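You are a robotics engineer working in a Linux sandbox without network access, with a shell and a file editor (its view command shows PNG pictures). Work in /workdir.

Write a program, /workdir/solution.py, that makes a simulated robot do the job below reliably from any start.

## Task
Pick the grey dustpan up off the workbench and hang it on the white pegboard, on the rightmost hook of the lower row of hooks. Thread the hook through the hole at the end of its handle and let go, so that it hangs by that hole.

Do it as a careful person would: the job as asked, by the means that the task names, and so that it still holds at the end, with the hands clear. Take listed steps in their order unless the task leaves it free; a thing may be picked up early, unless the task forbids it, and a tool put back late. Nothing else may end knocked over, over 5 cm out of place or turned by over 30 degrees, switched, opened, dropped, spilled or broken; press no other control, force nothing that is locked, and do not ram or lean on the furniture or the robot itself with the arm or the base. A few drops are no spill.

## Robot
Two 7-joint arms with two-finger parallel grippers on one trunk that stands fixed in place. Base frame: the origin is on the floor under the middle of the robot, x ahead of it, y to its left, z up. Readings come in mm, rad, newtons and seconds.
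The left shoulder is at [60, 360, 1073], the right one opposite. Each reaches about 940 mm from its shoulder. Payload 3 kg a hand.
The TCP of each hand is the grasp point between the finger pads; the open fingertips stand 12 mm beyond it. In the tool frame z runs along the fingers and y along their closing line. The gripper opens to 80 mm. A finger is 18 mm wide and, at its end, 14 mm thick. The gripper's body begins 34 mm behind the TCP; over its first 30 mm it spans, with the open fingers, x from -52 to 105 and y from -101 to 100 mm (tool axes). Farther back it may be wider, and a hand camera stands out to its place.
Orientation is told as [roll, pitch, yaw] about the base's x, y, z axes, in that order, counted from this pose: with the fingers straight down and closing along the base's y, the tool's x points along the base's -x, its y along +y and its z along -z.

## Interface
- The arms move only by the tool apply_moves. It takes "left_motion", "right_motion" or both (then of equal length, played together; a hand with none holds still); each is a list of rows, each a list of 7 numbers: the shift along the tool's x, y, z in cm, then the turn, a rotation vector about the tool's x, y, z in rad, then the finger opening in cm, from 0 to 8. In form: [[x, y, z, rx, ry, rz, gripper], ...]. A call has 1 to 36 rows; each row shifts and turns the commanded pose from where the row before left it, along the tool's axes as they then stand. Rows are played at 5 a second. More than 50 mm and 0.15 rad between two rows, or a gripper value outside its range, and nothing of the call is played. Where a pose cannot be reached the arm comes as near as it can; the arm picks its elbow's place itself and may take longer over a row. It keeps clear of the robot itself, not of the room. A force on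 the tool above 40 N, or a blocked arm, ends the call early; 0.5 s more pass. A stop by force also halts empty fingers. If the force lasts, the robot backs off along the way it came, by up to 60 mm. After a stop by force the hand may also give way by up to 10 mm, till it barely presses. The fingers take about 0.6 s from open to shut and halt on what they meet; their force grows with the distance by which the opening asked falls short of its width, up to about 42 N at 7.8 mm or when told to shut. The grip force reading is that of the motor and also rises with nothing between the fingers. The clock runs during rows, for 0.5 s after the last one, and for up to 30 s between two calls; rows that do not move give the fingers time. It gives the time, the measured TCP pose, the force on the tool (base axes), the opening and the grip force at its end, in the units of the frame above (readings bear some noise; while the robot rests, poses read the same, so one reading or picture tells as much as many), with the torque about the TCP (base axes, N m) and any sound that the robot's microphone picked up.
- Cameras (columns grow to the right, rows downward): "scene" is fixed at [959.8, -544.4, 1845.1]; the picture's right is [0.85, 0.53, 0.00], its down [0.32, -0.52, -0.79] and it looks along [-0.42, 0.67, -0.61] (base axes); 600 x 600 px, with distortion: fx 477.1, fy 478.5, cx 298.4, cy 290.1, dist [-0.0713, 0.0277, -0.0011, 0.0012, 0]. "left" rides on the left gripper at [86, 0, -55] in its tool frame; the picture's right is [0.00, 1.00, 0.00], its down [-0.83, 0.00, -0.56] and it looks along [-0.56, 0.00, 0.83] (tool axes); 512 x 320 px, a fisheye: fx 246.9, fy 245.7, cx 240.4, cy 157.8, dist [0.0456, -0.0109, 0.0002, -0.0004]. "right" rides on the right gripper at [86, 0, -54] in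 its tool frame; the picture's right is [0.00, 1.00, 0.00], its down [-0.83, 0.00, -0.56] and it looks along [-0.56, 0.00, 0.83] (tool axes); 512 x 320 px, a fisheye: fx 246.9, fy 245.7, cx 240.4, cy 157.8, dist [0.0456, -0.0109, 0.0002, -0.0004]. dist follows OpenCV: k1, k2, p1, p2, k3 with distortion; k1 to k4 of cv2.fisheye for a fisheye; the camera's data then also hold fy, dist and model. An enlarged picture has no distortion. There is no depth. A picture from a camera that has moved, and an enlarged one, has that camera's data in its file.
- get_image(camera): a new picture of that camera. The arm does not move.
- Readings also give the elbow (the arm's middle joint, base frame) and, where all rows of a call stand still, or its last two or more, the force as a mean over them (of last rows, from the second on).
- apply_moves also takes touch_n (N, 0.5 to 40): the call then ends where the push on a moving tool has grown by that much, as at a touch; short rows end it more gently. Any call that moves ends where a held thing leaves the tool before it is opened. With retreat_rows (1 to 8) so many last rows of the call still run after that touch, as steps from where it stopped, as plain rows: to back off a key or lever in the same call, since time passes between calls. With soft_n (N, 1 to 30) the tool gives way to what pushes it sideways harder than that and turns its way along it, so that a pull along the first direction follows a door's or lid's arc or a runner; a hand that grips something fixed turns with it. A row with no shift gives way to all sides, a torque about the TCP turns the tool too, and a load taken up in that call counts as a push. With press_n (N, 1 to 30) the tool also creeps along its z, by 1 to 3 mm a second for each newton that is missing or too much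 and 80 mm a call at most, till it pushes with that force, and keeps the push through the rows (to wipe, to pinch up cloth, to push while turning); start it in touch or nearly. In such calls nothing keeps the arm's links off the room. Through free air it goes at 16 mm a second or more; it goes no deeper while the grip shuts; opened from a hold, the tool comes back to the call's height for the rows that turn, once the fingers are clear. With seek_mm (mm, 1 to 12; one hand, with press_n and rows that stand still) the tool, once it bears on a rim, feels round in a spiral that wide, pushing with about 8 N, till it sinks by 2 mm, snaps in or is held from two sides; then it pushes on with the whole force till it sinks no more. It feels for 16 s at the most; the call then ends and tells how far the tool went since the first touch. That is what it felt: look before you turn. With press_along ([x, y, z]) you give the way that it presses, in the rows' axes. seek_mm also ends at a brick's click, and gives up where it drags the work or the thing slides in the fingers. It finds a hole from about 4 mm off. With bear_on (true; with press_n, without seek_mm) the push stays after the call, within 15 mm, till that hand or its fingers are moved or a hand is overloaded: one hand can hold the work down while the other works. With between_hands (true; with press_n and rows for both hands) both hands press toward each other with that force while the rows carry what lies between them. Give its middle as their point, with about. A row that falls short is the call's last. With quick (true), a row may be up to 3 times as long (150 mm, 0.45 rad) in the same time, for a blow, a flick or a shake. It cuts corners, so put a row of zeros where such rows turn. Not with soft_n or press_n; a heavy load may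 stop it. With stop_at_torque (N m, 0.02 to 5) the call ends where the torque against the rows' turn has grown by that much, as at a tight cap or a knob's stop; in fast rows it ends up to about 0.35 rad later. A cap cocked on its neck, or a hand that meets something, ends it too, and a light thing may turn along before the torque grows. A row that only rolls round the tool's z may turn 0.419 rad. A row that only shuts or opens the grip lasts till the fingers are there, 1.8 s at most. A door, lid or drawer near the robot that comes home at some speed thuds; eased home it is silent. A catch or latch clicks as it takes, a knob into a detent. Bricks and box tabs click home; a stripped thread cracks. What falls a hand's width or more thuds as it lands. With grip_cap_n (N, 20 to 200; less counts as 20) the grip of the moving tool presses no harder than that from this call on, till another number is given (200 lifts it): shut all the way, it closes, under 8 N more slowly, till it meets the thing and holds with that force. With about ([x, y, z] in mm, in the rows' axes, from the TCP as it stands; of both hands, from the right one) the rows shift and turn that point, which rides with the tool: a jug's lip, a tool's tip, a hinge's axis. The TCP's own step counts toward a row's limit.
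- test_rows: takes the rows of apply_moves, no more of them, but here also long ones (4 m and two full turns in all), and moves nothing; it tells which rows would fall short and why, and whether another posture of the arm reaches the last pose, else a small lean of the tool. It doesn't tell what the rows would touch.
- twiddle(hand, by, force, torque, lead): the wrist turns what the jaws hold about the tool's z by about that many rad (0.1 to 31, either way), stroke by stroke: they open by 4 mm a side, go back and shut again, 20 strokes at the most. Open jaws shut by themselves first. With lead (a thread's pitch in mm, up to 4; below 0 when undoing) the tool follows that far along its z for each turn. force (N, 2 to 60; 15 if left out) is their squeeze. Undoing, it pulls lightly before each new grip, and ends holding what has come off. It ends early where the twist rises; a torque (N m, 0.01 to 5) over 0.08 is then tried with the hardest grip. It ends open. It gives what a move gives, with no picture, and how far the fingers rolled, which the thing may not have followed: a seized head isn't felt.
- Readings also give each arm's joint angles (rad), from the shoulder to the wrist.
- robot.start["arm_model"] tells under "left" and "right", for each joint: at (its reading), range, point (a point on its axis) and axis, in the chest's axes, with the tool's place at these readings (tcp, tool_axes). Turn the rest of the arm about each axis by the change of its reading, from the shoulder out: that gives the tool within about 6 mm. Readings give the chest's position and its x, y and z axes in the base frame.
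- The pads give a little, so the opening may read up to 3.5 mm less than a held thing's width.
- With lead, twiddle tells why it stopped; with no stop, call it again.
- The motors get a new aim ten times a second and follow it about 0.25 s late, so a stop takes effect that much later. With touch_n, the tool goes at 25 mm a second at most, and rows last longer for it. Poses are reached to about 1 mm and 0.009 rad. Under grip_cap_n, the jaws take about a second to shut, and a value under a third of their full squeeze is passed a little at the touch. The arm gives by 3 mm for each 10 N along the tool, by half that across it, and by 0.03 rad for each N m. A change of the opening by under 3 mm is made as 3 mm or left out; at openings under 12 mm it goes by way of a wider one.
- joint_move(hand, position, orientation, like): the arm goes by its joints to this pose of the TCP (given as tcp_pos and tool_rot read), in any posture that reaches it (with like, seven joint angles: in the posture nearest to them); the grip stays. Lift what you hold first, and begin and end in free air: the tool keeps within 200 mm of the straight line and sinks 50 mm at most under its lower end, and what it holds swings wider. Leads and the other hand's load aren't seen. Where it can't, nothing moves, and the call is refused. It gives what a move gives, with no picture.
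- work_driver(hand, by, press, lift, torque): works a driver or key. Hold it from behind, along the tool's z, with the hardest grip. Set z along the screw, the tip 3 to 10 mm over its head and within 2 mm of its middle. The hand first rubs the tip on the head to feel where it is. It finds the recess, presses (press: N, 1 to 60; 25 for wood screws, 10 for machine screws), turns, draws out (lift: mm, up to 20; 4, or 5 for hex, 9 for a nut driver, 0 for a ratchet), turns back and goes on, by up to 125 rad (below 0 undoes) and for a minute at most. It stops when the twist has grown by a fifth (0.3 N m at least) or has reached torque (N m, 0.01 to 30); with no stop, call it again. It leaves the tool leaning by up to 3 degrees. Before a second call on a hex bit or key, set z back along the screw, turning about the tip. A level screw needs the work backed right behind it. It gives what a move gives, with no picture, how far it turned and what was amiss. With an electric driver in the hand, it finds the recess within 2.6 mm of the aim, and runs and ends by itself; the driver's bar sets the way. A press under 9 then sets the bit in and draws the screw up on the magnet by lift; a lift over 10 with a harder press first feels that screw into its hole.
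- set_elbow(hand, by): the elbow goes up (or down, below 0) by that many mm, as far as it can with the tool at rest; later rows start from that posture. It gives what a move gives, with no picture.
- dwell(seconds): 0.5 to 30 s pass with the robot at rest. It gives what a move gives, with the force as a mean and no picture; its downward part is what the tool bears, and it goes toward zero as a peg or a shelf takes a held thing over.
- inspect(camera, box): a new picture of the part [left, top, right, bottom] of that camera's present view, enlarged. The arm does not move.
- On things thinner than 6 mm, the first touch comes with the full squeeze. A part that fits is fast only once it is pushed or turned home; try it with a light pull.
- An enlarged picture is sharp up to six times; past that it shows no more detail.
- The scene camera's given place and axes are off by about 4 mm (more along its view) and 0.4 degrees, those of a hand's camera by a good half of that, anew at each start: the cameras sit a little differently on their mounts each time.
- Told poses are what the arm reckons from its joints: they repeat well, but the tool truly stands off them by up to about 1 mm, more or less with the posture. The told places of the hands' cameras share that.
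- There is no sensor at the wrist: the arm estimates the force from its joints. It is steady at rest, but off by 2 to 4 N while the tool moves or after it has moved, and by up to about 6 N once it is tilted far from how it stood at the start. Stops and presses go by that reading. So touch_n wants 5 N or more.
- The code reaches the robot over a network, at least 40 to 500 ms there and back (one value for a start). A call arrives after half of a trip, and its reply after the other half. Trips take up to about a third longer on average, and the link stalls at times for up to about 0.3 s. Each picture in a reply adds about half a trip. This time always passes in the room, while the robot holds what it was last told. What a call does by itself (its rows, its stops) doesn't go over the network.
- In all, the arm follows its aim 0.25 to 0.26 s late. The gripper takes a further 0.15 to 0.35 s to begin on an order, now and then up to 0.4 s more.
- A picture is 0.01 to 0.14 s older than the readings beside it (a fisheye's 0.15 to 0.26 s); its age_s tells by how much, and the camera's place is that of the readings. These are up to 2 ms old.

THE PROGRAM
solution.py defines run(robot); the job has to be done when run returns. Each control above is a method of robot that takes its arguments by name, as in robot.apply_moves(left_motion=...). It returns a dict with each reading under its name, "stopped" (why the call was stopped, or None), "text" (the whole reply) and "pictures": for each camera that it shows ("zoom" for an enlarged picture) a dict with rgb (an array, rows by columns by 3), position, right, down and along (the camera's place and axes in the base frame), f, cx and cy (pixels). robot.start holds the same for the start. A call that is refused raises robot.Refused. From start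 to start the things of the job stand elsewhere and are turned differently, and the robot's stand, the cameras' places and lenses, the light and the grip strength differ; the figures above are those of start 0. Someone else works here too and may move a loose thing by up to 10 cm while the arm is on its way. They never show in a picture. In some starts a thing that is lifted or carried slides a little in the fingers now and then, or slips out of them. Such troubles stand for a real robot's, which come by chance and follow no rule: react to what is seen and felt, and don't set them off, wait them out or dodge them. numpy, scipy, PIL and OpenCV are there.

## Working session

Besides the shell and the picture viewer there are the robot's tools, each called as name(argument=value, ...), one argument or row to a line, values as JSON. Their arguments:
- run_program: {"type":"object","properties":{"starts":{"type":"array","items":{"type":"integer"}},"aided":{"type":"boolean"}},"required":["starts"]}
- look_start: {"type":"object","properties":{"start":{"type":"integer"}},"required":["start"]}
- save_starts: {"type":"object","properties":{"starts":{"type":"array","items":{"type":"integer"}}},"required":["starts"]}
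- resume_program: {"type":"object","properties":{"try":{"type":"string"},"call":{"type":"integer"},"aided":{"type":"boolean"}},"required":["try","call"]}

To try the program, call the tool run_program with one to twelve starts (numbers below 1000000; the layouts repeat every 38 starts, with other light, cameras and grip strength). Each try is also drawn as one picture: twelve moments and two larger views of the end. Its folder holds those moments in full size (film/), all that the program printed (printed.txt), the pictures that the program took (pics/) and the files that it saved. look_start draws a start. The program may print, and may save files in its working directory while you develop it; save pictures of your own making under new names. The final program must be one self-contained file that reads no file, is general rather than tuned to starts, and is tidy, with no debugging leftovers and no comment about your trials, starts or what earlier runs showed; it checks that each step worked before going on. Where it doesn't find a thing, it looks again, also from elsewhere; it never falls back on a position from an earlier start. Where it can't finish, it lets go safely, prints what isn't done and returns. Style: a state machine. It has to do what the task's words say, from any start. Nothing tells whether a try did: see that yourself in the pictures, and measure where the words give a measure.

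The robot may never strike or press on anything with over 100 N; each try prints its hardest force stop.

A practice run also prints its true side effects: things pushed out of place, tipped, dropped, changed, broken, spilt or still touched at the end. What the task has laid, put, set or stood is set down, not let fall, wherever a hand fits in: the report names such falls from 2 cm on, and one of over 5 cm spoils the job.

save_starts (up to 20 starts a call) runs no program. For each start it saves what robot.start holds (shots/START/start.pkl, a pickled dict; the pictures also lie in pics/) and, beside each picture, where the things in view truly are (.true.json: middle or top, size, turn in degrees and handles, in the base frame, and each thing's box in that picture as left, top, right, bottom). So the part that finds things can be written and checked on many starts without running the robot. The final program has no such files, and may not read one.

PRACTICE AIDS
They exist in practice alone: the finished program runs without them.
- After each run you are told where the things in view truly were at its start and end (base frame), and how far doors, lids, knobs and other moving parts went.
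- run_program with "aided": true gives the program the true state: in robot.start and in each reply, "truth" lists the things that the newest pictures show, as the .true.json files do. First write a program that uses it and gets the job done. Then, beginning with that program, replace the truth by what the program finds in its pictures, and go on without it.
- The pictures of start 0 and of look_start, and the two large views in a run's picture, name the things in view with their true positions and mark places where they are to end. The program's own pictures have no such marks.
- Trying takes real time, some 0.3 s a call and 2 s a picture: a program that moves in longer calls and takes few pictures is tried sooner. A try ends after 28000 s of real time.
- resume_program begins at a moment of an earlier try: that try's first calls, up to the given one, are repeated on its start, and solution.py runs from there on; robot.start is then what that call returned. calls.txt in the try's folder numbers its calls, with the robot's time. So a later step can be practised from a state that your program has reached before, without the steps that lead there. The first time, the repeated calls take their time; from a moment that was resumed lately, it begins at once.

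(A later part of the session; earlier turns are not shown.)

run_program(
  starts=[350,359,370,378,388,397,408,416,426,435,446,454],
)

```text
start 350: the program ran to its end; ended at 424 s after 235 calls; force stops 0; side effects: none; picture: runs/042_start350/film.png
truly, at the start (base frame, mm): dustpan middle [275.0, -420.0, 912.0], turned 83.0 degrees; bottom right pegboard hook top [819.0, -169.0, 1403.0], turned -90.0 degrees; borer switch middle [450.0, -578.0, 1200.0], turned to -12.0 degrees (shut -12.0, open 12.0); borer feed lever middle [463.0, -683.0, 1298.0], turned to -0.0 degrees (shut 0.0, open 80.0)
truly, at the end (base frame, mm): dustpan middle [798.0, -193.0, 1244.0], turned -153.0 degrees; bottom right pegboard hook top [819.0, -169.0, 1403.0], turned -90.0 degrees; borer switch middle [450.0, -578.0, 1200.0], turned to -12.0 degrees (shut -12.0, open 12.0); borer feed lever middle [463.0, -683.0, 1298.0], turned to -0.0 degrees (shut 0.0, open 80.0); first aid cabinet door middle [201.0, 656.0, 1650.0], turned to 0.0 degrees (shut 0.0, open 105.0); forty millimetre screws drawer middle [315.0, 714.0, 1286.0], slid to 0.0 (shut 0.0, open 125.0); thirty millimetre wood screw middle [219.0, 698.0, 1277.0], turned 115.0 degrees; thirty millimetre wood screw middle [229.0, 708.0, 1277.0], turned -69.0 degrees; fifty millimetre screws drawer middle [430.0, 714.0, 1286.0], slid to 0.0 (shut 0.0, open 125.0); thirty millimetre screws drawer middle [200.0, 715.0, 1286.0], slid to 0.0 (shut 0.0, open 125.0); nuts drawer middle [315.0, 714.0, 1224.0], slid to 0.0 (shut 0.0, open 125.0); wing nuts drawer middle [430.0, 714.0, 1224.0], slid to 0.0 (shut 0.0, open 125.0); joining bolts drawer middle [200.0, 715.0, 1224.0], slid to -0.0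 (shut 0.0, open 125.0); borer spindle middle [500.0, -600.0, 1110.0], slid to -0.0 (shut 0.0, open 55.0); plinth clips drawer middle [315.0, 714.0, 1162.0], slid to -0.0 (shut 0.0, open 125.0); twenty-five millimetre screws drawer middle [85.0, 715.0, 1286.0], slid to -0.0 (shut 0.0, open 125.0)
truly, parts that move: borer switch turns from -12 (shut) to 12 (open) degrees: -12 at the start, -12 to -12 on the way, -12 at the end; borer feed lever turns from 0 (shut) to 80 (open) degrees: -0 at the start, -0 to -0 on the way, -0 at the end; first aid cabinet door turns from 0 (shut) to 105 (open) degrees: 0 at the start, 0 to 0 on the way, 0 at the end; forty millimetre screws drawer slides from 0 (shut) to 125 (open) mm: 0 at the start, 0 to 0 on the way, 0 at the end; fifty millimetre screws drawer slides from 0 (shut) to 125 (open) mm: 0 at the start, 0 to 0 on the way, 0 at the end; nuts drawer slides from 0 (shut) to 125 (open) mm: 0 at the start, 0 to 0 on the way, 0 at the end; wing nuts drawer slides from 0 (shut) to 125 (open) mm: 0 at the start, 0 to 0 on the way, 0 at the end; plinth clips drawer slides from 0 (shut) to 125 (open) mm: -0 at the start, -0 to -0 on the way, -0 at the end
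grasp: the dustpan is no longer where it was
grasp: the dustpan is no longer where it was
grasp: the dustpan is no longer where it was
grasp: the dustpan is no longer where it was
grasp: the dustpan is no longer where it was
Done: the dustpan hangs by its hole on the rightmost hook of the lower row.

start 359: the program ran to its end; ended at 186 s after 136 calls; force stops 0; side effects: none; picture: runs/042_start359/film.png
truly, at the start (base frame, mm): dustpan middle [339.0, -386.0, 912.0], turned 113.0 degrees; bottom right pegboard hook top [869.0, -119.0, 1403.0], turned -90.0 degrees; borer switch middle [500.0, -528.0, 1200.0], turned to -12.0 degrees (shut -12.0, open 12.0)
truly, at the end (base frame, mm): dustpan middle [848.0, -143.0, 1244.0], turned -152.0 degrees; bottom right pegboard hook top [869.0, -119.0, 1403.0], turned -90.0 degrees; borer feed lever middle [513.0, -633.0, 1298.0], turned to -0.0 degrees (shut 0.0, open 80.0); borer switch middle [500.0, -528.0, 1200.0], turned to -12.0 degrees (shut -12.0, open 12.0); first aid cabinet door middle [251.0, 706.0, 1650.0], turned to 0.0 degrees (shut 0.0, open 105.0); forty millimetre wood screw middle [375.0, 745.0, 1278.0], turned 93.0 degrees; thirty millimetre wood screw middle [269.0, 748.0, 1277.0], turned 115.0 degrees; thirty millimetre wood screw middle [279.0, 758.0, 1277.0], turned -69.0 degrees; forty millimetre screws drawer middle [365.0, 764.0, 1286.0], slid to 0.0 (shut 0.0, open 125.0); thirty millimetre screws drawer middle [250.0, 765.0, 1286.0], slid to 0.0 (shut 0.0, open 125.0); borer spindle middle [550.0, -550.0, 1110.0], slid to -0.0 (shut 0.0, open 55.0); hex nut middle [369.0, 747.0, 1214.0], turned 133.0 degrees; forty millimetre wood screw middle [401.0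, 782.0, 1278.0], turned -78.0 degrees; fifty millimetre screws drawer middle [480.0, 764.0, 1286.0], slid to 0.0 (shut 0.0, open 125.0); nuts drawer middle [365.0, 764.0, 1224.0], slid to 0.0 (shut 0.0, open 125.0); plinth clip middle [353.0, 722.0, 1156.0], turned 10.0 degrees
truly, parts that move: borer switch turns from -12 (shut) to 12 (open) degrees: -12 at the start, -12 to -12 on the way, -12 at the end; first aid cabinet door turns from 0 (shut) to 105 (open) degrees: 0 at the start, 0 to 0 on the way, 0 at the end; forty millimetre screws drawer slides from 0 (shut) to 125 (open) mm: 0 at the start, 0 to 0 on the way, 0 at the end; thirty millimetre screws drawer slides from 0 (shut) to 125 (open) mm: 0 at the start, 0 to 0 on the way, 0 at the end; fifty millimetre screws drawer slides from 0 (shut) to 125 (open) mm: 0 at the start, 0 to 0 on the way, 0 at the end; nuts drawer slides from 0 (shut) to 125 (open) mm: 0 at the start, 0 to 0 on the way, 0 at the end; joining bolts drawer slides from 0 (shut) to 125 (open) mm: -0 at the start, -0 to -0 on the way, -0 at the end; twenty-five millimetre screws drawer slides from 0 (shut) to 125 (open) mm: -0 at the start, -0 to -0 on the way, -0 at the end
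Done: the dustpan hangs by its hole on the rightmost hook of the lower row.

start 370: the program ran to its end; ended at 199 s after 139 calls; force stops 0; side effects: none; picture: runs/042_start370/film.png
truly, at the start (base frame, mm): dustpan middle [337.0, -292.0, 912.0], turned 176.0 degrees; bottom right pegboard hook top [819.0, -69.0, 1403.0], turned -90.0 degrees
truly, at the end (base frame, mm): dustpan middle [797.0, -93.0, 1244.0], turned -156.0 degrees; bottom right pegboard hook top [819.0, -69.0, 1403.0], turned -90.0 degrees; borer feed lever middle [463.0, -583.0, 1298.0], turned to -0.0 degrees (shut 0.0, open 80.0); borer switch middle [450.0, -478.0, 1200.0], turned to -12.0 degrees (shut -12.0, open 12.0); borer spindle middle [500.0, -500.0, 1110.0], slid to -0.0 (shut 0.0, open 55.0); forty millimetre screws drawer middle [315.0, 814.0, 1286.0], slid to 0.0 (shut 0.0, open 125.0)
truly, parts that move: first aid cabinet door turns from 0 (shut) to 105 (open) degrees: 0 at the start, 0 to 0 on the way, 0 at the end; forty millimetre screws drawer slides from 0 (shut) to 125 (open) mm: 0 at the start, 0 to 0 on the way, 0 at the end; borer switch turns from -12 (shut) to 12 (open) degrees: -12 at the start, -12 to -12 on the way, -12 at the end; borer spindle slides from 0 (shut) to 55 (open) mm: -0 at the start, -0 to -0 on the way, -0 at the end; borer feed lever turns from 0 (shut) to 80 (open) degrees: -0 at the start, -0 to -0 on the way, -0 at the end
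lift: the dustpan slipped out of the fingers
Done: the dustpan hangs by its hole on the rightmost hook of the lower row.

start 378: the program ran to its end; ended at 241 s after 138 calls; force stops 0; side effects: none; picture: runs/042_start378/film.png
truly, at the start (base frame, mm): dustpan middle [311.0, -347.0, 912.0], turned 114.0 degrees; bottom right pegboard hook top [819.0, -69.0, 1403.0], turned -90.0 degrees; borer switch middle [450.0, -478.0, 1200.0], turned to -12.0 degrees (shut -12.0, open 12.0); borer feed lever middle [463.0, -583.0, 1298.0], turned to -0.0 degrees (shut 0.0, open 80.0)
truly, at the end (base frame, mm): dustpan middle [800.0, -94.0, 1243.0], turned -149.0 degrees; bottom right pegboard hook top [819.0, -69.0, 1403.0], turned -90.0 degrees; borer feed lever middle [463.0, -583.0, 1298.0], turned to -0.0 degrees (shut 0.0, open 80.0); borer switch middle [450.0, -478.0, 1200.0], turned to -12.0 degrees (shut -12.0, open 12.0); borer spindle middle [500.0, -500.0, 1110.0], slid to -0.0 (shut 0.0, open 55.0); forty millimetre screws drawer middle [315.0, 814.0, 1286.0], slid to 0.0 (shut 0.0, open 125.0)
truly, parts that move: borer switch turns from -12 (shut) to 12 (open) degrees: -12 at the start, -12 to -12 on the way, -12 at the end; borer feed lever turns from 0 (shut) to 80 (open) degrees: -0 at the start, -0 to -0 on the way, -0 at the end; first aid cabinet door turns from 0 (shut) to 105 (open) degrees: 0 at the start, 0 to 0 on the way, 0 at the end; forty millimetre screws drawer slides from 0 (shut) to 125 (open) mm: 0 at the start, 0 to 0 on the way, 0 at the end; borer spindle slides from 0 (shut) to 55 (open) mm: -0 at the start, -0 to -0 on the way, -0 at the end
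Done: the dustpan hangs by its hole on the rightmost hook of the lower row.

start 388: the program ran to its end; ended at 275 s after 162 calls; force stops 0; side effects: none; picture: runs/042_start388/film.png
truly, at the start (base frame, mm): dustpan middle [275.0, -420.0, 912.0], turned 83.0 degrees; bottom right pegboard hook top [819.0, -169.0, 1403.0], turned -90.0 degrees; borer switch middle [450.0, -578.0, 1200.0], turned to -12.0 degrees (shut -12.0, open 12.0); borer feed lever middle [463.0, -683.0, 1298.0], turned to -0.0 degrees (shut 0.0, open 80.0)
truly, at the end (base frame, mm): dustpan middle [797.0, -193.0, 1244.0], turned -154.0 degrees; bottom right pegboard hook top [819.0, -169.0, 1403.0], turned -90.0 degrees; borer switch middle [450.0, -578.0, 1200.0], turned to -12.0 degrees (shut -12.0, open 12.0); borer feed lever middle [463.0, -683.0, 1298.0], turned to -0.0 degrees (shut 0.0, open 80.0); first aid cabinet door middle [201.0, 656.0, 1650.0], turned to 0.0 degrees (shut 0.0, open 105.0); forty millimetre screws drawer middle [315.0, 714.0, 1286.0], slid to 0.0 (shut 0.0, open 125.0); thirty millimetre wood screw middle [219.0, 698.0, 1277.0], turned 115.0 degrees; thirty millimetre wood screw middle [229.0, 708.0, 1277.0], turned -69.0 degrees; fifty millimetre screws drawer middle [430.0, 714.0, 1286.0], slid to 0.0 (shut 0.0, open 125.0); thirty millimetre screws drawer middle [200.0, 715.0, 1286.0], slid to 0.0 (shut 0.0, open 125.0); nuts drawer middle [315.0, 714.0, 1224.0], slid to 0.0 (shut 0.0, open 125.0); wing nuts drawer middle [430.0, 714.0, 1224.0], slid to 0.0 (shut 0.0, open 125.0); joining bolts drawer middle [200.0, 715.0, 1224.0], slid to -0.0 (shut 0.0, open 125.0); borer spindle middle [500.0, -600.0, 1110.0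], slid to -0.0 (shut 0.0, open 55.0); plinth clips drawer middle [315.0, 714.0, 1162.0], slid to -0.0 (shut 0.0, open 125.0); twenty-five millimetre screws drawer middle [85.0, 715.0, 1286.0], slid to -0.0 (shut 0.0, open 125.0)
truly, parts that move: borer switch turns from -12 (shut) to 12 (open) degrees: -12 at the start, -12 to -12 on the way, -12 at the end; borer feed lever turns from 0 (shut) to 80 (open) degrees: -0 at the start, -0 to -0 on the way, -0 at the end; first aid cabinet door turns from 0 (shut) to 105 (open) degrees: 0 at the start, 0 to 0 on the way, 0 at the end; forty millimetre screws drawer slides from 0 (shut) to 125 (open) mm: 0 at the start, 0 to 0 on the way, 0 at the end; fifty millimetre screws drawer slides from 0 (shut) to 125 (open) mm: 0 at the start, 0 to 0 on the way, 0 at the end; nuts drawer slides from 0 (shut) to 125 (open) mm: 0 at the start, 0 to 0 on the way, 0 at the end; wing nuts drawer slides from 0 (shut) to 125 (open) mm: 0 at the start, 0 to 0 on the way, 0 at the end; plinth clips drawer slides from 0 (shut) to 125 (open) mm: -0 at the start, -0 to -0 on the way, -0 at the end
grasp: the dustpan is no longer where it was
Done: the dustpan hangs by its hole on the rightmost hook of the lower row.

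start 397: the program ran to its end; ended at 155 s after 121 calls; force stops 0; side effects: none; picture: runs/042_start397/film.png
truly, at the start (base frame, mm): dustpan middle [339.0, -386.0, 912.0], turned 113.0 degrees; bottom right pegboard hook top [869.0, -119.0, 1403.0], turned -90.0 degrees; borer switch middle [500.0, -528.0, 1200.0], turned to -12.0 degrees (shut -12.0, open 12.0)
truly, at the end (base frame, mm): dustpan middle [847.0, -143.0, 1244.0], turned -154.0 degrees; bottom right pegboard hook top [869.0, -119.0, 1403.0], turned -90.0 degrees; borer feed lever middle [513.0, -633.0, 1298.0], turned to -0.0 degrees (shut 0.0, open 80.0); borer switch middle [500.0, -528.0, 1200.0], turned to -12.0 degrees (shut -12.0, open 12.0); forty millimetre screws drawer middle [365.0, 764.0, 1286.0], slid to 0.0 (shut 0.0, open 125.0); borer spindle middle [550.0, -550.0, 1110.0], slid to -0.0 (shut 0.0, open 55.0); fifty millimetre screws drawer middle [480.0, 764.0, 1286.0], slid to 0.0 (shut 0.0, open 125.0); nuts drawer middle [365.0, 764.0, 1224.0], slid to 0.0 (shut 0.0, open 125.0); joining bolts drawer middle [250.0, 765.0, 1224.0], slid to -0.0 (shut 0.0, open 125.0)
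truly, parts that move: borer switch turns from -12 (shut) to 12 (open) degrees: -12 at the start, -12 to -12 on the way, -12 at the end; first aid cabinet door turns from 0 (shut) to 105 (open) degrees: 0 at the start, 0 to 0 on the way, 0 at the end; forty millimetre screws drawer slides from 0 (shut) to 125 (open) mm: 0 at the start, 0 to 0 on the way, 0 at the end; fifty millimetre screws drawer slides from 0 (shut) to 125 (open) mm: 0 at the start, 0 to 0 on the way, 0 at the end; nuts drawer slides from 0 (shut) to 125 (open) mm: 0 at the start, 0 to 0 on the way, 0 at the end; joining bolts drawer slides from 0 (shut) to 125 (open) mm: -0 at the start, -0 to -0 on the way, -0 at the end; borer feed lever turns from 0 (shut) to 80 (open) degrees: -0 at the start, -0 to -0 on the way, -0 at the end; borer spindle slides from 0 (shut) to 55 (open) mm: -0 at the start, -0 to -0 on the way, -0 at the end
Done: the dustpan hangs by its hole on the rightmost hook of the lower row.

start 408: the program ran to its end; ended at 311 s after 143 calls; force stops 0; side effects: none; picture: runs/042_start408/film.png
truly, at the start (base frame, mm): dustpan middle [337.0, -292.0, 912.0], turned 176.0 degrees; bottom right pegboard hook top [819.0, -69.0, 1403.0], turned -90.0 degrees; borer switch middle [450.0, -478.0, 1200.0], turned to -12.0 degrees (shut -12.0, open 12.0); borer feed lever middle [463.0, -583.0, 1298.0], turned to -0.0 degrees (shut 0.0, open 80.0); borer spindle middle [500.0, -500.0, 1110.0], slid to -0.0 (shut 0.0, open 55.0)
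truly, at the end (base frame, mm): dustpan middle [371.0, -274.0, 931.0], turned 176.0 degrees; bottom right pegboard hook top [819.0, -69.0, 1403.0], turned -90.0 degrees; borer spindle middle [500.0, -500.0, 1110.0], slid to -0.0 (shut 0.0, open 55.0); borer feed lever middle [463.0, -583.0, 1298.0], turned to -0.0 degrees (shut 0.0, open 80.0); first aid cabinet door middle [201.0, 756.0, 1650.0], turned to 0.0 degrees (shut 0.0, open 105.0); forty millimetre screws drawer middle [315.0, 814.0, 1286.0], slid to 0.0 (shut 0.0, open 125.0)
truly, parts that move: borer switch turns from -12 (shut) to 12 (open) degrees: -12 at the start, -12 to -12 on the way, -12 at the end; borer feed lever turns from 0 (shut) to 80 (open) degrees: -0 at the start, -0 to -0 on the way, -0 at the end; borer spindle slides from 0 (shut) to 55 (open) mm: -0 at the start, -0 to -0 on the way, -0 at the end; first aid cabinet door turns from 0 (shut) to 105 (open) degrees: 0 at the start, 0 to 0 on the way, 0 at the end; forty millimetre screws drawer slides from 0 (shut) to 125 (open) mm: 0 at the start, 0 to 0 on the way, 0 at the end
carry: the dustpan slipped out of the fingers
reach: the dustpan is no longer where it was
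grasp: the dustpan is no longer where it was
plan: the handle is out of reach
plan: the handle is out of reach
plan: the handle is out of reach
plan: the handle is out of reach
plan: the handle is out of reach
plan: the handle is out of reach
plan: the handle is out of reach
plan: the handle is out of reach
plan: the handle is out of reach
Not done: the dustpan is not hung on its hook, as the handle is out of reach.

start 416: the program ran to its end; ended at 218 s after 139 calls; force stops 0; side effects: none; picture: runs/042_start416/film.png
truly, at the start (base frame, mm): dustpan middle [311.0, -347.0, 912.0], turned 114.0 degrees; bottom right pegboard hook top [819.0, -69.0, 1403.0], turned -90.0 degrees; borer switch middle [450.0, -478.0, 1200.0], turned to -12.0 degrees (shut -12.0, open 12.0)
truly, at the end (base frame, mm): dustpan middle [798.0, -93.0, 1244.0], turned -154.0 degrees; bottom right pegboard hook top [819.0, -69.0, 1403.0], turned -90.0 degrees; borer feed lever middle [463.0, -583.0, 1298.0], turned to -0.0 degrees (shut 0.0, open 80.0); borer switch middle [450.0, -478.0, 1200.0], turned to -12.0 degrees (shut -12.0, open 12.0); borer spindle middle [500.0, -500.0, 1110.0], slid to -0.0 (shut 0.0, open 55.0); forty millimetre screws drawer middle [315.0, 814.0, 1286.0], slid to 0.0 (shut 0.0, open 125.0)
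truly, parts that move: borer switch turns from -12 (shut) to 12 (open) degrees: -12 at the start, -12 to -12 on the way, -12 at the end; first aid cabinet door turns from 0 (shut) to 105 (open) degrees: 0 at the start, 0 to 0 on the way, 0 at the end; forty millimetre screws drawer slides from 0 (shut) to 125 (open) mm: 0 at the start, 0 to 0 on the way, 0 at the end; borer spindle slides from 0 (shut) to 55 (open) mm: -0 at the start, -0 to -0 on the way, -0 at the end; borer feed lever turns from 0 (shut) to 80 (open) degrees: -0 at the start, -0 to -0 on the way, -0 at the end
Done: the dustpan hangs by its hole on the rightmost hook of the lower row.

start 426: the program ran to its end; ended at 236 s after 142 calls; force stops 0; side effects: none; picture: runs/042_start426/film.png
truly, at the start (base frame, mm): dustpan middle [275.0, -419.0, 912.0], turned 83.0 degrees; bottom right pegboard hook top [819.0, -168.0, 1403.0], turned -90.0 degrees; borer switch middle [450.0, -578.0, 1200.0], turned to -12.0 degrees (shut -12.0, open 12.0); borer feed lever middle [463.0, -683.0, 1298.0], turned to -0.0 degrees (shut 0.0, open 80.0)
truly, at the end (base frame, mm): dustpan middle [797.0, -192.0, 1244.0], turned -154.0 degrees; bottom right pegboard hook top [819.0, -168.0, 1403.0], turned -90.0 degrees; borer switch middle [450.0, -578.0, 1200.0], turned to -12.0 degrees (shut -12.0, open 12.0); borer feed lever middle [463.0, -683.0, 1298.0], turned to -0.0 degrees (shut 0.0, open 80.0); first aid cabinet door middle [201.0, 656.0, 1650.0], turned to 0.0 degrees (shut 0.0, open 105.0); forty millimetre screws drawer middle [315.0, 715.0, 1286.0], slid to 0.0 (shut 0.0, open 125.0); thirty millimetre wood screw middle [219.0, 699.0, 1277.0], turned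 115.0 degrees; thirty millimetre wood screw middle [229.0, 708.0, 1277.0], turned -69.0 degrees; fifty millimetre screws drawer middle [430.0, 715.0, 1286.0], slid to 0.0 (shut 0.0, open 125.0); thirty millimetre screws drawer middle [200.0, 715.0, 1286.0], slid to 0.0 (shut 0.0, open 125.0); nuts drawer middle [315.0, 715.0, 1224.0], slid to 0.0 (shut 0.0, open 125.0); wing nuts drawer middle [430.0, 715.0, 1224.0], slid to 0.0 (shut 0.0, open 125.0); joining bolts drawer middle [200.0, 715.0, 1224.0], slid to -0.0 (shut 0.0, open 125.0); borer spindle middle [500.0, -600.0, 1110.0], slid to -0.0 (shut 0.0, open 55.0); plinth clips drawer middle [315.0, 715.0, 1162.0], slid to -0.0 (shut 0.0, open 125.0); twenty-five millimetre screws drawer middle [85.0, 715.0, 1286.0], slid to -0.0 (shut 0.0, open 125.0)
truly, parts that move: borer switch turns from -12 (shut) to 12 (open) degrees: -12 at the start, -12 to -12 on the way, -12 at the end; borer feed lever turns from 0 (shut) to 80 (open) degrees: -0 at the start, -0 to -0 on the way, -0 at the end; first aid cabinet door turns from 0 (shut) to 105 (open) degrees: 0 at the start, 0 to 0 on the way, 0 at the end; forty millimetre screws drawer slides from 0 (shut) to 125 (open) mm: 0 at the start, 0 to 0 on the way, 0 at the end; fifty millimetre screws drawer slides from 0 (shut) to 125 (open) mm: 0 at the start, 0 to 0 on the way, 0 at the end; nuts drawer slides from 0 (shut) to 125 (open) mm: 0 at the start, 0 to 0 on the way, 0 at the end; wing nuts drawer slides from 0 (shut) to 125 (open) mm: 0 at the start, 0 to 0 on the way, 0 at the end; plinth clips drawer slides from 0 (shut) to 125 (open) mm: -0 at the start, -0 to -0 on the way, -0 at the end
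Done: the dustpan hangs by its hole on the rightmost hook of the lower row.

start 435: the program ran to its end; ended at 205 s after 144 calls; force stops 0; side effects: none; picture: runs/042_start435/film.png
truly, at the start (base frame, mm): dustpan middle [339.0, -386.0, 912.0], turned 113.0 degrees; bottom right pegboard hook top [869.0, -118.0, 1403.0], turned -90.0 degrees
truly, at the end (base frame, mm): dustpan middle [847.0, -142.0, 1244.0], turned -154.0 degrees; bottom right pegboard hook top [869.0, -118.0, 1403.0], turned -90.0 degrees; borer feed lever middle [513.0, -633.0, 1298.0], turned to -0.0 degrees (shut 0.0, open 80.0); borer switch middle [500.0, -528.0, 1200.0], turned to -12.0 degrees (shut -12.0, open 12.0); first aid cabinet door middle [251.0, 706.0, 1650.0], turned to 0.0 degrees (shut 0.0, open 105.0); forty millimetre wood screw middle [375.0, 745.0, 1278.0], turned 93.0 degrees; thirty millimetre wood screw middle [269.0, 749.0, 1277.0], turned 115.0 degrees; thirty millimetre wood screw middle [279.0, 758.0, 1277.0], turned -69.0 degrees; forty millimetre screws drawer middle [365.0, 765.0, 1286.0], slid to 0.0 (shut 0.0, open 125.0); thirty millimetre screws drawer middle [250.0, 765.0, 1286.0], slid to 0.0 (shut 0.0, open 125.0); borer spindle middle [550.0, -550.0, 1110.0], slid to -0.0 (shut 0.0, open 55.0); hex nut middle [369.0, 747.0, 1214.0], turned 133.0 degrees; forty millimetre wood screw middle [401.0, 782.0, 1278.0], turned -78.0 degrees; fifty millimetre screws drawer middle [480.0, 765.0, 1286.0], slid to 0.0 (shut 0.0, open 125.0); nuts drawer middle [365.0, 765.0, 1224.0], slid to 0.0 (shut 0.0, open 125.0); joining bolts drawer middle [250.0, 765.0, 1224.0], slid to -0.0 (shut 0.0, open 125.0)
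truly, parts that move: first aid cabinet door turns from 0 (shut) to 105 (open) degrees: 0 at the start, 0 to 0 on the way, 0 at the end; forty millimetre screws drawer slides from 0 (shut) to 125 (open) mm: 0 at the start, 0 to 0 on the way, 0 at the end; fifty millimetre screws drawer slides from 0 (shut) to 125 (open) mm: 0 at the start, 0 to 0 on the way, 0 at the end; nuts drawer slides from 0 (shut) to 125 (open) mm: 0 at the start, 0 to 0 on the way, 0 at the end; borer switch turns from -12 (shut) to 12 (open) degrees: -12 at the start, -12 to -12 on the way, -12 at the end; borer feed lever turns from 0 (shut) to 80 (open) degrees: -0 at the start, -0 to -0 on the way, -0 at the end; borer spindle slides from 0 (shut) to 55 (open) mm: -0 at the start, -0 to -0 on the way, -0 at the end; thirty millimetre screws drawer slides from 0 (shut) to 125 (open) mm: 0 at the start, 0 to 0 on the way, 0 at the end
Done: the dustpan hangs by its hole on the rightmost hook of the lower row.

start 446: the program ran to its end; ended at 254 s after 154 calls; force stops 0; side effects: none; picture: runs/042_start446/film.png
truly, at the start (base frame, mm): dustpan middle [337.0, -292.0, 912.0], turned 176.0 degrees; bottom right pegboard hook top [819.0, -69.0, 1403.0], turned -90.0 degrees; borer switch middle [450.0, -478.0, 1200.0], turned to -12.0 degrees (shut -12.0, open 12.0)
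truly, at the end (base frame, mm): dustpan middle [798.0, -93.0, 1244.0], turned -151.0 degrees; bottom right pegboard hook top [819.0, -69.0, 1403.0], turned -90.0 degrees; borer feed lever middle [463.0, -583.0, 1298.0], turned to -0.0 degrees (shut 0.0, open 80.0); borer switch middle [450.0, -478.0, 1200.0], turned to -12.0 degrees (shut -12.0, open 12.0); borer spindle middle [500.0, -500.0, 1110.0], slid to -0.0 (shut 0.0, open 55.0); first aid cabinet door middle [201.0, 756.0, 1650.0], turned to 0.0 degrees (shut 0.0, open 105.0); forty millimetre screws drawer middle [315.0, 814.0, 1286.0], slid to 0.0 (shut 0.0, open 125.0)
truly, parts that move: borer switch turns from -12 (shut) to 12 (open) degrees: -12 at the start, -12 to -12 on the way, -12 at the end; first aid cabinet door turns from 0 (shut) to 105 (open) degrees: 0 at the start, 0 to 0 on the way, 0 at the end; forty millimetre screws drawer slides from 0 (shut) to 125 (open) mm: 0 at the start, 0 to 0 on the way, 0 at the end; borer spindle slides from 0 (shut) to 55 (open) mm: -0 at the start, -0 to -0 on the way, -0 at the end; borer feed lever turns from 0 (shut) to 80 (open) degrees: -0 at the start, -0 to -0 on the way, -0 at the end
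lift: the dustpan slipped out of the fingers
Done: the dustpan hangs by its hole on the rightmost hook of the lower row.

start 454: the program ran to its end; ended at 184 s after 140 calls; force stops 0; side effects: none; picture: runs/042_start454/film.png
truly, at the start (base frame, mm): dustpan middle [311.0, -347.0, 912.0], turned 114.0 degrees; bottom right pegboard hook top [819.0, -69.0, 1403.0], turned -90.0 degrees; borer switch middle [450.0, -478.0, 1200.0], turned to -12.0 degrees (shut -12.0, open 12.0); borer feed lever middle [463.0, -583.0, 1298.0], turned to -0.0 degrees (shut 0.0, open 80.0)
truly, at the end (base frame, mm): dustpan middle [798.0, -93.0, 1243.0], turned -152.0 degrees; bottom right pegboard hook top [819.0, -69.0, 1403.0], turned -90.0 degrees; borer feed lever middle [463.0, -583.0, 1298.0], turned to -0.0 degrees (shut 0.0, open 80.0); borer switch middle [450.0, -478.0, 1200.0], turned to -12.0 degrees (shut -12.0, open 12.0); borer spindle middle [500.0, -500.0, 1110.0], slid to -0.0 (shut 0.0, open 55.0); forty millimetre screws drawer middle [315.0, 814.0, 1286.0], slid to 0.0 (shut 0.0, open 125.0)
truly, parts that move: borer switch turns from -12 (shut) to 12 (open) degrees: -12 at the start, -12 to -12 on the way, -12 at the end; borer feed lever turns from 0 (shut) to 80 (open) degrees: -0 at the start, -0 to -0 on the way, -0 at the end; first aid cabinet door turns from 0 (shut) to 105 (open) degrees: 0 at the start, 0 to 0 on the way, 0 at the end; forty millimetre screws drawer slides from 0 (shut) to 125 (open) mm: 0 at the start, 0 to 0 on the way, 0 at the end; borer spindle slides from 0 (shut) to 55 (open) mm: -0 at the start, -0 to -0 on the way, -0 at the end
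Done: the dustpan hangs by its hole on the rightmost hook of the lower row.
```

```bash
cd /workdir && ls runs | tail -3; python3 dev/sum.py 042 | cut -c1-330; wc -l /tmp/t27_all.txt
```

```text
042_start435
042_start446
042_start454
350 F24 dr 0.81 hk 3 0.63 mg 14 ly 0.78 mv 8 held 0.75 lean [19, 17] tr 40.0 sg [0.49, 0.49] hm 0.9 ins [0.4, -5.95, 13.4] thF 7 hang [0.66] {'plan': 7, 'reach': 7, 'grasp': 7, 'recover': 5, 'seek_pan': 6} stops 0 ref 0 OK
359 F26 dr 0.77 hk 3 0.6 mg 25 ly 1.38 mv 6 held 0.73 lean [18, 17] tr 40.0 sg [0.47, 0.45] hm 0.8 ins [0.63, -6.77, 13.58] thF 4 hang [0.65] {'plan': 2, 'reach': 2, 'grasp': 2} stops 0 ref 0 OK
370 F37 dr 0.8 hk 3 0.63 mg 19 ly 1.47 mv 9 held 0.66 lean [4, 4] tr 37.0 sg [0.47, 0.53] hm 0.6 ins [-0.51, -6.35, 14.31] thF 3 hang [0.66] {'plan': 2, 'reach': 2, 'grasp': 2, 'lift': 2} stops 0 ref 0 OK
378 F30 dr 0.83 hk 3 0.62 mg 17 ly 1.43 mv 2 held 0.73 lean [20, 19] tr 40.0 sg [0.46, 0.5] hm 0.6 ins [0.58, -6.4, 14.08] thF 1 hang [0.65] {'plan': 2, 'reach': 2, 'grasp': 2} stops 1 ref 0 OK
388 F27 dr 0.85 hk 3 0.63 mg 20 ly 0.72 mv 3 held 0.74 lean [12, 11] tr 40.0 sg [0.57, 0.57] hm 1.1 ins [0.58, -6.37, 14.17] thF 6 hang [0.68] {'plan': 3, 'reach': 3, 'grasp': 3, 'seek_pan': 2} stops 0 ref 0 OK
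397 F43 dr 0.8 hk 3 0.64 mg 15 ly 1.53 mv 8 held 0.72 lean [12, 11] tr 39.0 sg [0.55, 0.55] hm 0.9 ins [0.43, -6.53, 13.01] thF 1 hang [0.68] {} stops 0 ref 0 OK
408 F44 dr 0.81 hk 3 0.67 mg 19 ly 0.58 mv 5 held 0.76 lean [12, 12] tr 40.0 sg [] hm 0 ins  thF  hang [] {'plan': 12, 'reach': 3, 'grasp': 2, 'recover': 2, 'seek_pan': 12} stops 0 ref 0 FAIL
416 F29 dr 0.8 hk 3 0.6 mg 25 ly 1.45 mv 9 held 0.71 lean [20, 19] tr 40.0 sg [0.48, 0.48] hm 0.7 ins [0.25, -5.79, 13.97] thF 4 hang [0.64] {'plan': 3, 'reach': 3, 'grasp': 2} stops 1 ref 0 OK
426 F38 dr 0.73 hk 3 0.63 mg 15 ly 1.09 mv 7 held 0.67 lean [4, 4] tr 39.0 sg [0.53, 0.49] hm 0.5 ins [0.15, -6.43, 13.74] thF 1 hang [0.66] {'plan': 2, 'reach': 2, 'grasp': 2} stops 0 ref 0 OK
435 F20 dr 0.78 hk 3 0.63 mg 25 ly 0.94 mv 3 held 0.76 lean [16, 15] tr 41.0 sg [0.53, 0.54] hm 1.3 ins [-0.16, -6.09, 13.91] thF 4 hang [0.64] {'plan': 2, 'reach': 2, 'grasp': 2} stops 0 ref 0 OK
446 F26 dr 0.69 hk 3 0.59 mg 18 ly 1.24 mv 5 held 0.63 lean [36, 35] tr 40.0 sg [0.47, 0.47] hm 1.1 ins [-1.16, -5.56, 13.83] thF 5 hang [0.59] {'plan': 3, 'reach': 3, 'grasp': 3, 'seek_pan': 2, 'lift': 2} stops 0 ref 0 OK
454 F38 dr 0.81 hk 3 0.65 mg 18 ly 1.31 mv 7 held 0.71 lean [28, 27] tr 40.0 sg [0.54, 0.53] hm 1.1 ins [0.53, -5.63, 13.65] thF 3 hang [0.64] {'plan': 3, 'reach': 3, 'grasp': 2} stops 0 ref 0 OK
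76 /tmp/t27_all.txt
```

```bash
cd /workdir && awk '/== plan/{p=1} p' runs/042_start350/log.txt | grep -v '^\[\|^propped' | cut -c1-220 | head -50; echo; awk '/== plan/{p=1} p' runs/042_start408/log.txt | cut -c1-260 | head -62; ls runs/042_start350/pics | tail -60 | tr '\n' ' '
```

```text
== plan 68.2
slide 509 12.42 'right' 12.42 [[ 0.87 0. -0.5 -30. ] [ 0. -1. 0. 0. ] [ -0.5 0. -0.87 -3.79]] [-30.45 87.02 0. ] [ 0. 0. -9.47] 
== reach 68.2
lying [0.62 0.73] 0.57
moved 6.92 0.00 
== grasp 93.1
lying [0.38 0.48] 0.39
grasp: the dustpan is no longer where it was
== recover 101.2
== seek_pan 112.9
== plan 114.3
slide 494 11.61 'right' 11.61 [[ 0.87 0. -0.5 -30. ] [ 0. -1. 0. 0. ] [ -0.5 0. -0.87 -3.79]] [-8.47 69.49 0. ] [0. 0. 4.74] 
== reach 114.3
lying [0.62 0.72] 0.57
moved 5.55 0.00 
== grasp 128.1
lying [0.39 0.46] 0.40
grasp: the dustpan is no longer where it was
== recover 136.3
== seek_pan 148.1
== plan 149.4
slide 494 14.55 'right' 14.55 [[ 0.87 0. -0.5 -30. ] [ 0. -1. 0. 0. ] [ -0.5 0. -0.87 -3.79]] [-9.86 79.39 0. ] [0. 0. 0.] 
== reach 149.4
lying [0.62 0.73] 0.55
moved 5.28 0.00 
== grasp 161.2
lying [0.38 0.46] 0.36
grasp: the dustpan is no longer where it was
== recover 169.4
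== seek_pan 181.2
== plan 182.5
slide 494 11.45 'right' 11.45 [[ 0.87 0. -0.5 -30. ] [ 0. -1. 0. 0. ] [ -0.5 0. -0.87 -3.79]] [ 1.28 70.7 0. ] [0. 0. 4.74] 
== reach 182.5
lying [0.62 0.72] 0.55
moved 5.46 0.00 
== grasp 197.3
lying [0.39 0.46] 0.36
grasp: the dustpan is no longer where it was
== recover 205.3
== seek_pan 216.8
== plan 218.1
slide 509 12.46 'right' 12.46 [[ 0.87 0. -0.5 -30. ] [ 0. -1. 0. 0. ] [ -0.5 0. -0.87 -3.79]] [-31.1 86.79 0. ] [ 0. 0. -9.47] 
== reach 218.1
lying [0.61 0.72] 0.51
moved 5.86 0.00 
== grasp 232.1
lying [0.36 0.46] 0.37
grasp: the dustpan is no longer where it was
== recover 240.4
== seek_pan 251.9

== plan 72.0
pick 14.56 22.80 -62.0 12.0 12.0 1.30 [ 1.26 -1.06 -1.09 2.77 -1.17 1.14 -2.06] [ 1.23 0.16 -0.86 1.25 -0.1 1.14 -2.94]
== reach 72.0
lying [0.72 0.84] 0.75
moved 2.68 0.00 
== grasp 91.9
lying [0.68 0.8 ] 0.74
moved 0.44 0.00 
squeeze 22.1 43.9 [-1.3 -0.7 -0.6]
== lift 105.7
held 0.76
 grip [-61.65 0.63 -5.93] lean 12.06 hole [ 223.93 -298.83 -401.82] F [ 0.4 -1.3 -3.2] lag [-0.44 0.58 1.3 ]
== carry 108.8
hang margins 25.0 25.0 [ 1.21 0.16 -0.85 1.24 -0.11 1.14 -2.95]
transport [ 45. 58. 74. 89. 100. 103. 115. 122. 121. 118. 119. 110. 108. 107. 106. 104. 98. 88. 81. 74. 66. 58. 49. 40.] [0. 0. 0. 0. 0. 0. 0. 0. 0. 0. 0. 0. 0. 0. 0. 0. 0. 0. 0. 0. 0. 0. 0. 0.]
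dropped: time_s: 113.3 left_tcp_pos: [329.8 399.1 1450.2] left_tool_rot: [0.0 0.0 0.00] left_ft_force: [0.3 1.0 -0.1] left_ft_torque: [-0.12 0.02 0.08] left_gripper_width: 80.1 left_gripper_force: 0.0 left_joint angles: [0.81 -0.67 -0.39 1.55 -0.30 2.20 0.31] 
carry: the dustpan slipped out of the fingers
== recover 113.3
== seek_pan 124.1
[ [0.24 0.53 0.32] [0.29 0.26 0.21] [0.3 0.38 0.28] ]
propped [0.25 0.62 0.34] 0.11 24.55 0.07 [ 4.18 -1.1 ]
== plan 125.4
pick 19.76 18.80 -75.0 19.99 19.99 0.0 [ 1.15 -0.74 -1.02 2.78 -1.15 0.76 -2.08] [ 0.77 -0.02 -0.29 1.5 -0.36 0.9 -2.79]
== reach 125.4
lying [0.35 0.37] 0.42
reach: the dustpan is no longer where it was
== seek_pan 136.0
[ [0.24 0.55 0.38] [0.25 0.22 0.33] [0.19 0.41 0.3 ] ]
propped [0.27 0.65 0.49] 0.23 21.65 0.15 [ 3.11 -8.19]
== plan 138.3
pick 20.17 18.51 -75.0 19.99 19.99 0.0 [ 1.11 -0.71 -0.99 2.79 -1.11 0.73 -2.09] [ 0.84 -0.03 -0.36 1.5 -0.36 0.91 -2.79]
== reach 138.3
lying [0.41 0.48] 0.44
moved 5.44 0.00 
== grasp 148.7
lying [0.29 0.32] 0.28
grasp: the dustpan is no longer where it was
== recover 156.5
== seek_pan 167.6
[ [0.24 0.54 0.3 ] [0.27 0.57 0.25] [0.29 0.33 0.5 ] [0.32 0.28 0.47] ]
propped [0.31 0.33 0.51] 0.03 1.11 0.01 [-0.23 -0.84]
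== plan 168.9
slide 41679 18.94 None
plan: the handle is out of reach
== seek_pan 168.9
[ [0.24 0.54 0.29] [0.28 0.56 0.25] [0.29 0.35 0.51] [0.29 0.27 0.24] [0.28 0.48 0.36] ]
propped [0.31 0.37 0.39] -0.08 50.52 0.15 [ 8.82 -0.14]
== plan 184.8
slide 41649 21.45 None
plan: the handle is out of reach
== seek_pan 184.8
[ [0.25 0.55 0.3 ] [0.28 0.57 0.24] [0.27 0.35 0.5 ] [0.29 0.27 0.24] ]
propped [0.3 0.34 0.51] 0.01 1.80 0.01 [-0.34 -0.88]
== plan 198.3
slide 41783 21.99 None
plan: the handle is out of reach
== seek_pan 198.3
[ [0.24 0.54 0.29] [0.29 0.36 0.52] [0.31 0.2 0.32] [0.29 0.26 0.23] ]
propped [0.3 0.36 0.53] 0.01 1.43 0.01 [-0.28 -0.88]
== plan 211.6
slide 41882 21.99 None
plan: the handle is out of reach
189_zoom.json 189_zoom.png 194_right.json 194_right.png 195_zoom.json 195_zoom.png 203_scene.json 203_scene.png 204_left.json 204_left.png 205_right.json 205_right.png 213_right.json 213_right.png 214_zoom.json 214_zoom.png 218_right.json 218_right.png 219_zoom.json 219_zoom.png 225_right.json 225_right.png 226_zoom.json 226_zoom.png 229_right.json 229_right.png 230_zoom.json 230_zoom.png 235_right.json 235_right.png 236_zoom.json 236_zoom.png 239_right.json 239_right.png 240_zoom.json 240_zoom.png 243_right.json 243_right.png 244_zoom.json 244_zoom.png 247_right.json 247_right.png 248_zoom.json 248_zoom.png 252_right.json 252_right.png 253_zoom.json 253_zoom.png 256_right.json 256_right.png 257_zoom.json 257_zoom.png 260_right.json 260_right.png 261_zoom.json 261_zoom.png 269_right.json 269_right.png 270_zoom.json 270_zoom.png 
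```

View /workdir/runs/042_start408/film.png

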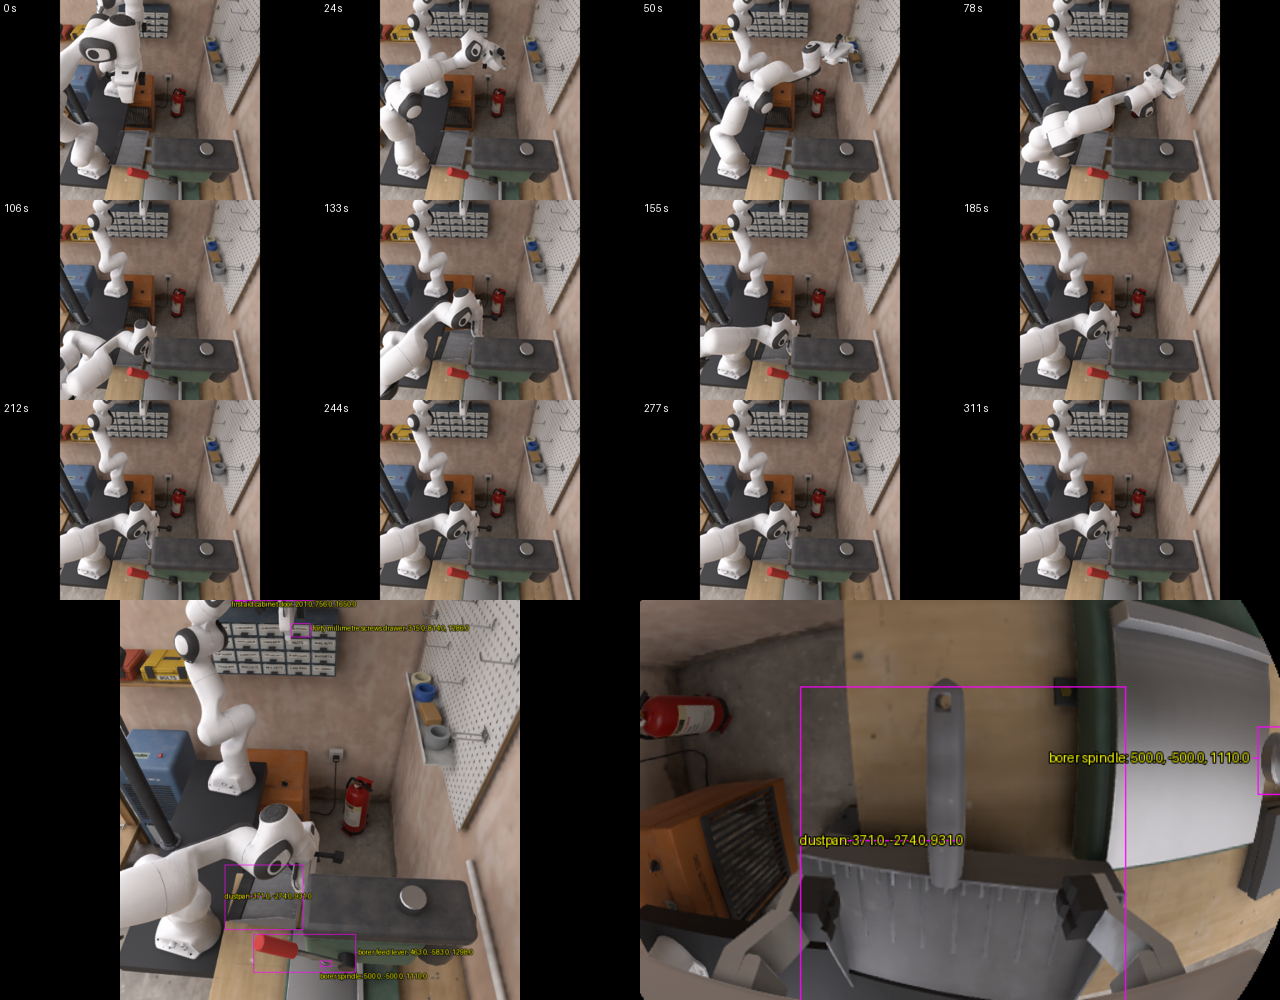

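```bash
cd /workdir && grep -n "get_image\|inspect" runs/042_start350/calls.txt | sed -n 14,26p | cut -c1-160; ls runs/042_start350/pics | grep png | head -60 | tr '\n' ' '; echo; ls runs/042_start408/pics | grep png | tr '\n' ' '; cat dev/t42.py; cat /tmp/t27_all.txt | cut -c1-130 | awk '{print}' | grep -v "^[0-9]* F[0-9]* [0-9]*s 0s pick" 
```

```text
44:44 68.6 s get_image
45:45 69.1 s inspect
57:57 93.5 s get_image
58:58 94.1 s inspect
62:62 101.6 s get_image
63:63 102.1 s inspect
69:69 114.7 s get_image
70:70 115.2 s get_image
71:71 115.8 s get_image
76:76 128.5 s get_image
77:77 129.0 s inspect
81:81 136.7 s get_image
82:82 137.2 s inspect
000_left.png 000_right.png 000_scene.png 004_zoom.png 005_zoom.png 006_zoom.png 018_zoom.png 019_zoom.png 020_zoom.png 025_zoom.png 026_zoom.png 027_zoom.png 037_right.png 039_zoom.png 047_right.png 048_zoom.png 056_right.png 057_zoom.png 073_right.png 074_zoom.png 079_right.png 080_zoom.png 088_scene.png 089_left.png 090_right.png 096_right.png 097_zoom.png 102_right.png 103_zoom.png 111_scene.png 112_left.png 113_right.png 118_right.png 119_zoom.png 124_right.png 125_zoom.png 132_scene.png 133_left.png 134_right.png 139_right.png 140_zoom.png 145_right.png 146_zoom.png 153_scene.png 154_left.png 155_right.png 161_right.png 162_zoom.png 166_right.png 167_zoom.png 174_scene.png 175_left.png 176_right.png 188_right.png 189_zoom.png 194_right.png 195_zoom.png 203_scene.png 204_left.png 205_right.png 
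000_left.png 000_right.png 000_scene.png 004_zoom.png 005_zoom.png 006_zoom.png 018_zoom.png 019_zoom.png 020_zoom.png 025_zoom.png 026_zoom.png 027_zoom.png 040_right.png 041_zoom.png 048_right.png 049_zoom.png 058_right.png 059_zoom.png 073_right.png 074_zoom.png 079_right.png 080_zoom.png 086_right.png 087_zoom.png 096_scene.png 097_left.png 098_right.png 103_right.png 104_zoom.png 106_scene.png 107_left.png 108_right.png 113_right.png 114_zoom.png 119_right.png 120_zoom.png 127_scene.png 128_left.png 129_right.png 132_scene.png 133_left.png 134_right.png 137_scene.png 138_left.png 139_right.png 142_scene.png 143_left.png 144_right.png 147_scene.png 148_left.png 149_right.png 152_scene.png 153_left.png 154_right.png 157_scene.png 158_left.png 159_right.png 162_scene.png 163_left.png 164_right.png 167_scene.png 168_left.png 169_right.png 171_scene.png 172_left.png 173_right.png from env import *
import env,io,contextlib,os,re
from multiprocessing import Pool
cv2.setNumThreads(1)
def f(s):
    vs=start_views(s); _,D,P,_=true_frames(s%38); o=io.StringIO()
    with contextlib.redirect_stdout(o): d=find_drill(vs)
    sc=float(o.getvalue().split()[1]) if o.getvalue() else 0; o=io.StringIO()
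    with contextlib.redirect_stdout(o): p=find_pan(vs)
    m=re.search(r'propped \[.*?\] (\S+)',o.getvalue())
    return s,sc,err(D,d)[[0,1,3]] if d is not None else np.full(3,np.nan),err(P,p) if p is not None else np.full(4,np.nan),float(m.group(1)) if m else np.nan
if __name__=='__main__':
    S=[int(a) for a in sys.argv[1:]] or sorted(int(os.path.basename(x)) for x in glob.glob('/workdir/shots/*') if os.path.basename(x).isdigit() and int(os.path.basename(x))>37)
    with Pool(2) as P: R=P.map(f,S)
    for s,sc,d,p,g in R:
        if not (sc>.62 and np.abs(d[:2]).max()<11 and abs(d[2])<3 and np.abs(p[:3]).max()<10 and abs(p[3])<2 and g<.18): print(s,s%38,round(sc,2),d,p,round(g,2))
    print(len(R),'drill std',np.nanstd([r[2] for r in R],0),'pan std',np.nanstd([r[3] for r in R],0))
8 F20 0s 5s slide 250 11.4 'right' 11.4 0.8 0. -0.5 -30.  0. -1. 0. 0.  -0.5 0. -0.8 -3.7 -20.8 88.1 -0. 0. 0. -4.7 pick 7.8 15.3 
8 F36 0s 20s slide 250 15.1 'right' 15.1 -0.8 -0. -0.5 -30.  -0. 1. 0. 0.  0.5 0. -0.8 -3.7 -20.8 88.1 -0. 0. 0. -4.7 pick 6.5 13.
24 F20 1s 8s slide 2435 25.0 'left' 11.0 0.9 0. -0.1 -30.  -0.0 -0.9 -0.4 0.  -0.1 0.4 -0.8 -3.7 -18.1 13.0 0. 0. 0. 9.4 pick 29.1
24 F36 1s 8s slide 2435 25.0 'left' 10.9 0.9 0. -0.1 -30.  -0.0 -0.9 -0.4 0.  -0.1 0.4 -0.8 -3.7 -6.7 21.3 0. 0. 0. 9.4 pick 30.1 
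26 F20 0s 16s slide 2202 25.0 'right' 8.8 0.9 0. 0.1 -60.  0.0 -0.9 -0.4 0.  0.1 0.4 -0.8 -6.5 -6.3 -210.1 0.  0. 0. -14.2 pick 21
26 F36 0s 12s slide 2202 25.0 'right' 25.0 0.9 0. 0.1 -60.  0.0 -0.9 -0.4 0.  0.1 0.4 -0.8 -6.5  2.4 -139.9 0. 0. 0. -4.7 pick 23.
28 F20 2s 12s slide 380 6.8 'right' 6.7 0.9 0. -0.1 -60.  -0.0 -0.9 -0.4 0.  -0.1 0.4 -0.8 -6.5 67.7 34.8 0. 0. 0. 14.2 pick 13.4 
32 F20 6s 15s pick 7.4 6.3 -75.0 19.9 19.9 46.9 1.0 -0.1 -0.1 2.2 -1.3 1.2 -1.1 0.7 -0.4 -0.6 1.9 -1.3 1.0 -1.6 slide 1273 25.0 'l
32 F36 7s 23s pick 7.3 6.3 -75.0 19.9 19.9 13.7 0.5 0.0 -0. 2.1 -0.7 0.7 -1.5 0.3 -0.2 -0.2 1.7 -0.7 1.2 -2.0 slide 1273 25.0 'lef
36 F20 3s 7s pick -12.5 2.3 -75.0 4.0 4.0 46.9 0.9 -0.9 -0.0 2.7 -0.8 1.8 -1.0 0.7 -0. -0.2 1.5 -0.5 0.7 -2.6 slide 1353 10.3 'rig
36 F36 2s 12s pick -12.8 6.9 -75.0 4.0 4.0 3.7 0.8 -1.3 -0.9 2.9 -1.0 1.5 -1.3 0.9 0.2 -0.5 1.1 -0.0 1.3 -2.9 slide 1353 25.0 'rig
```

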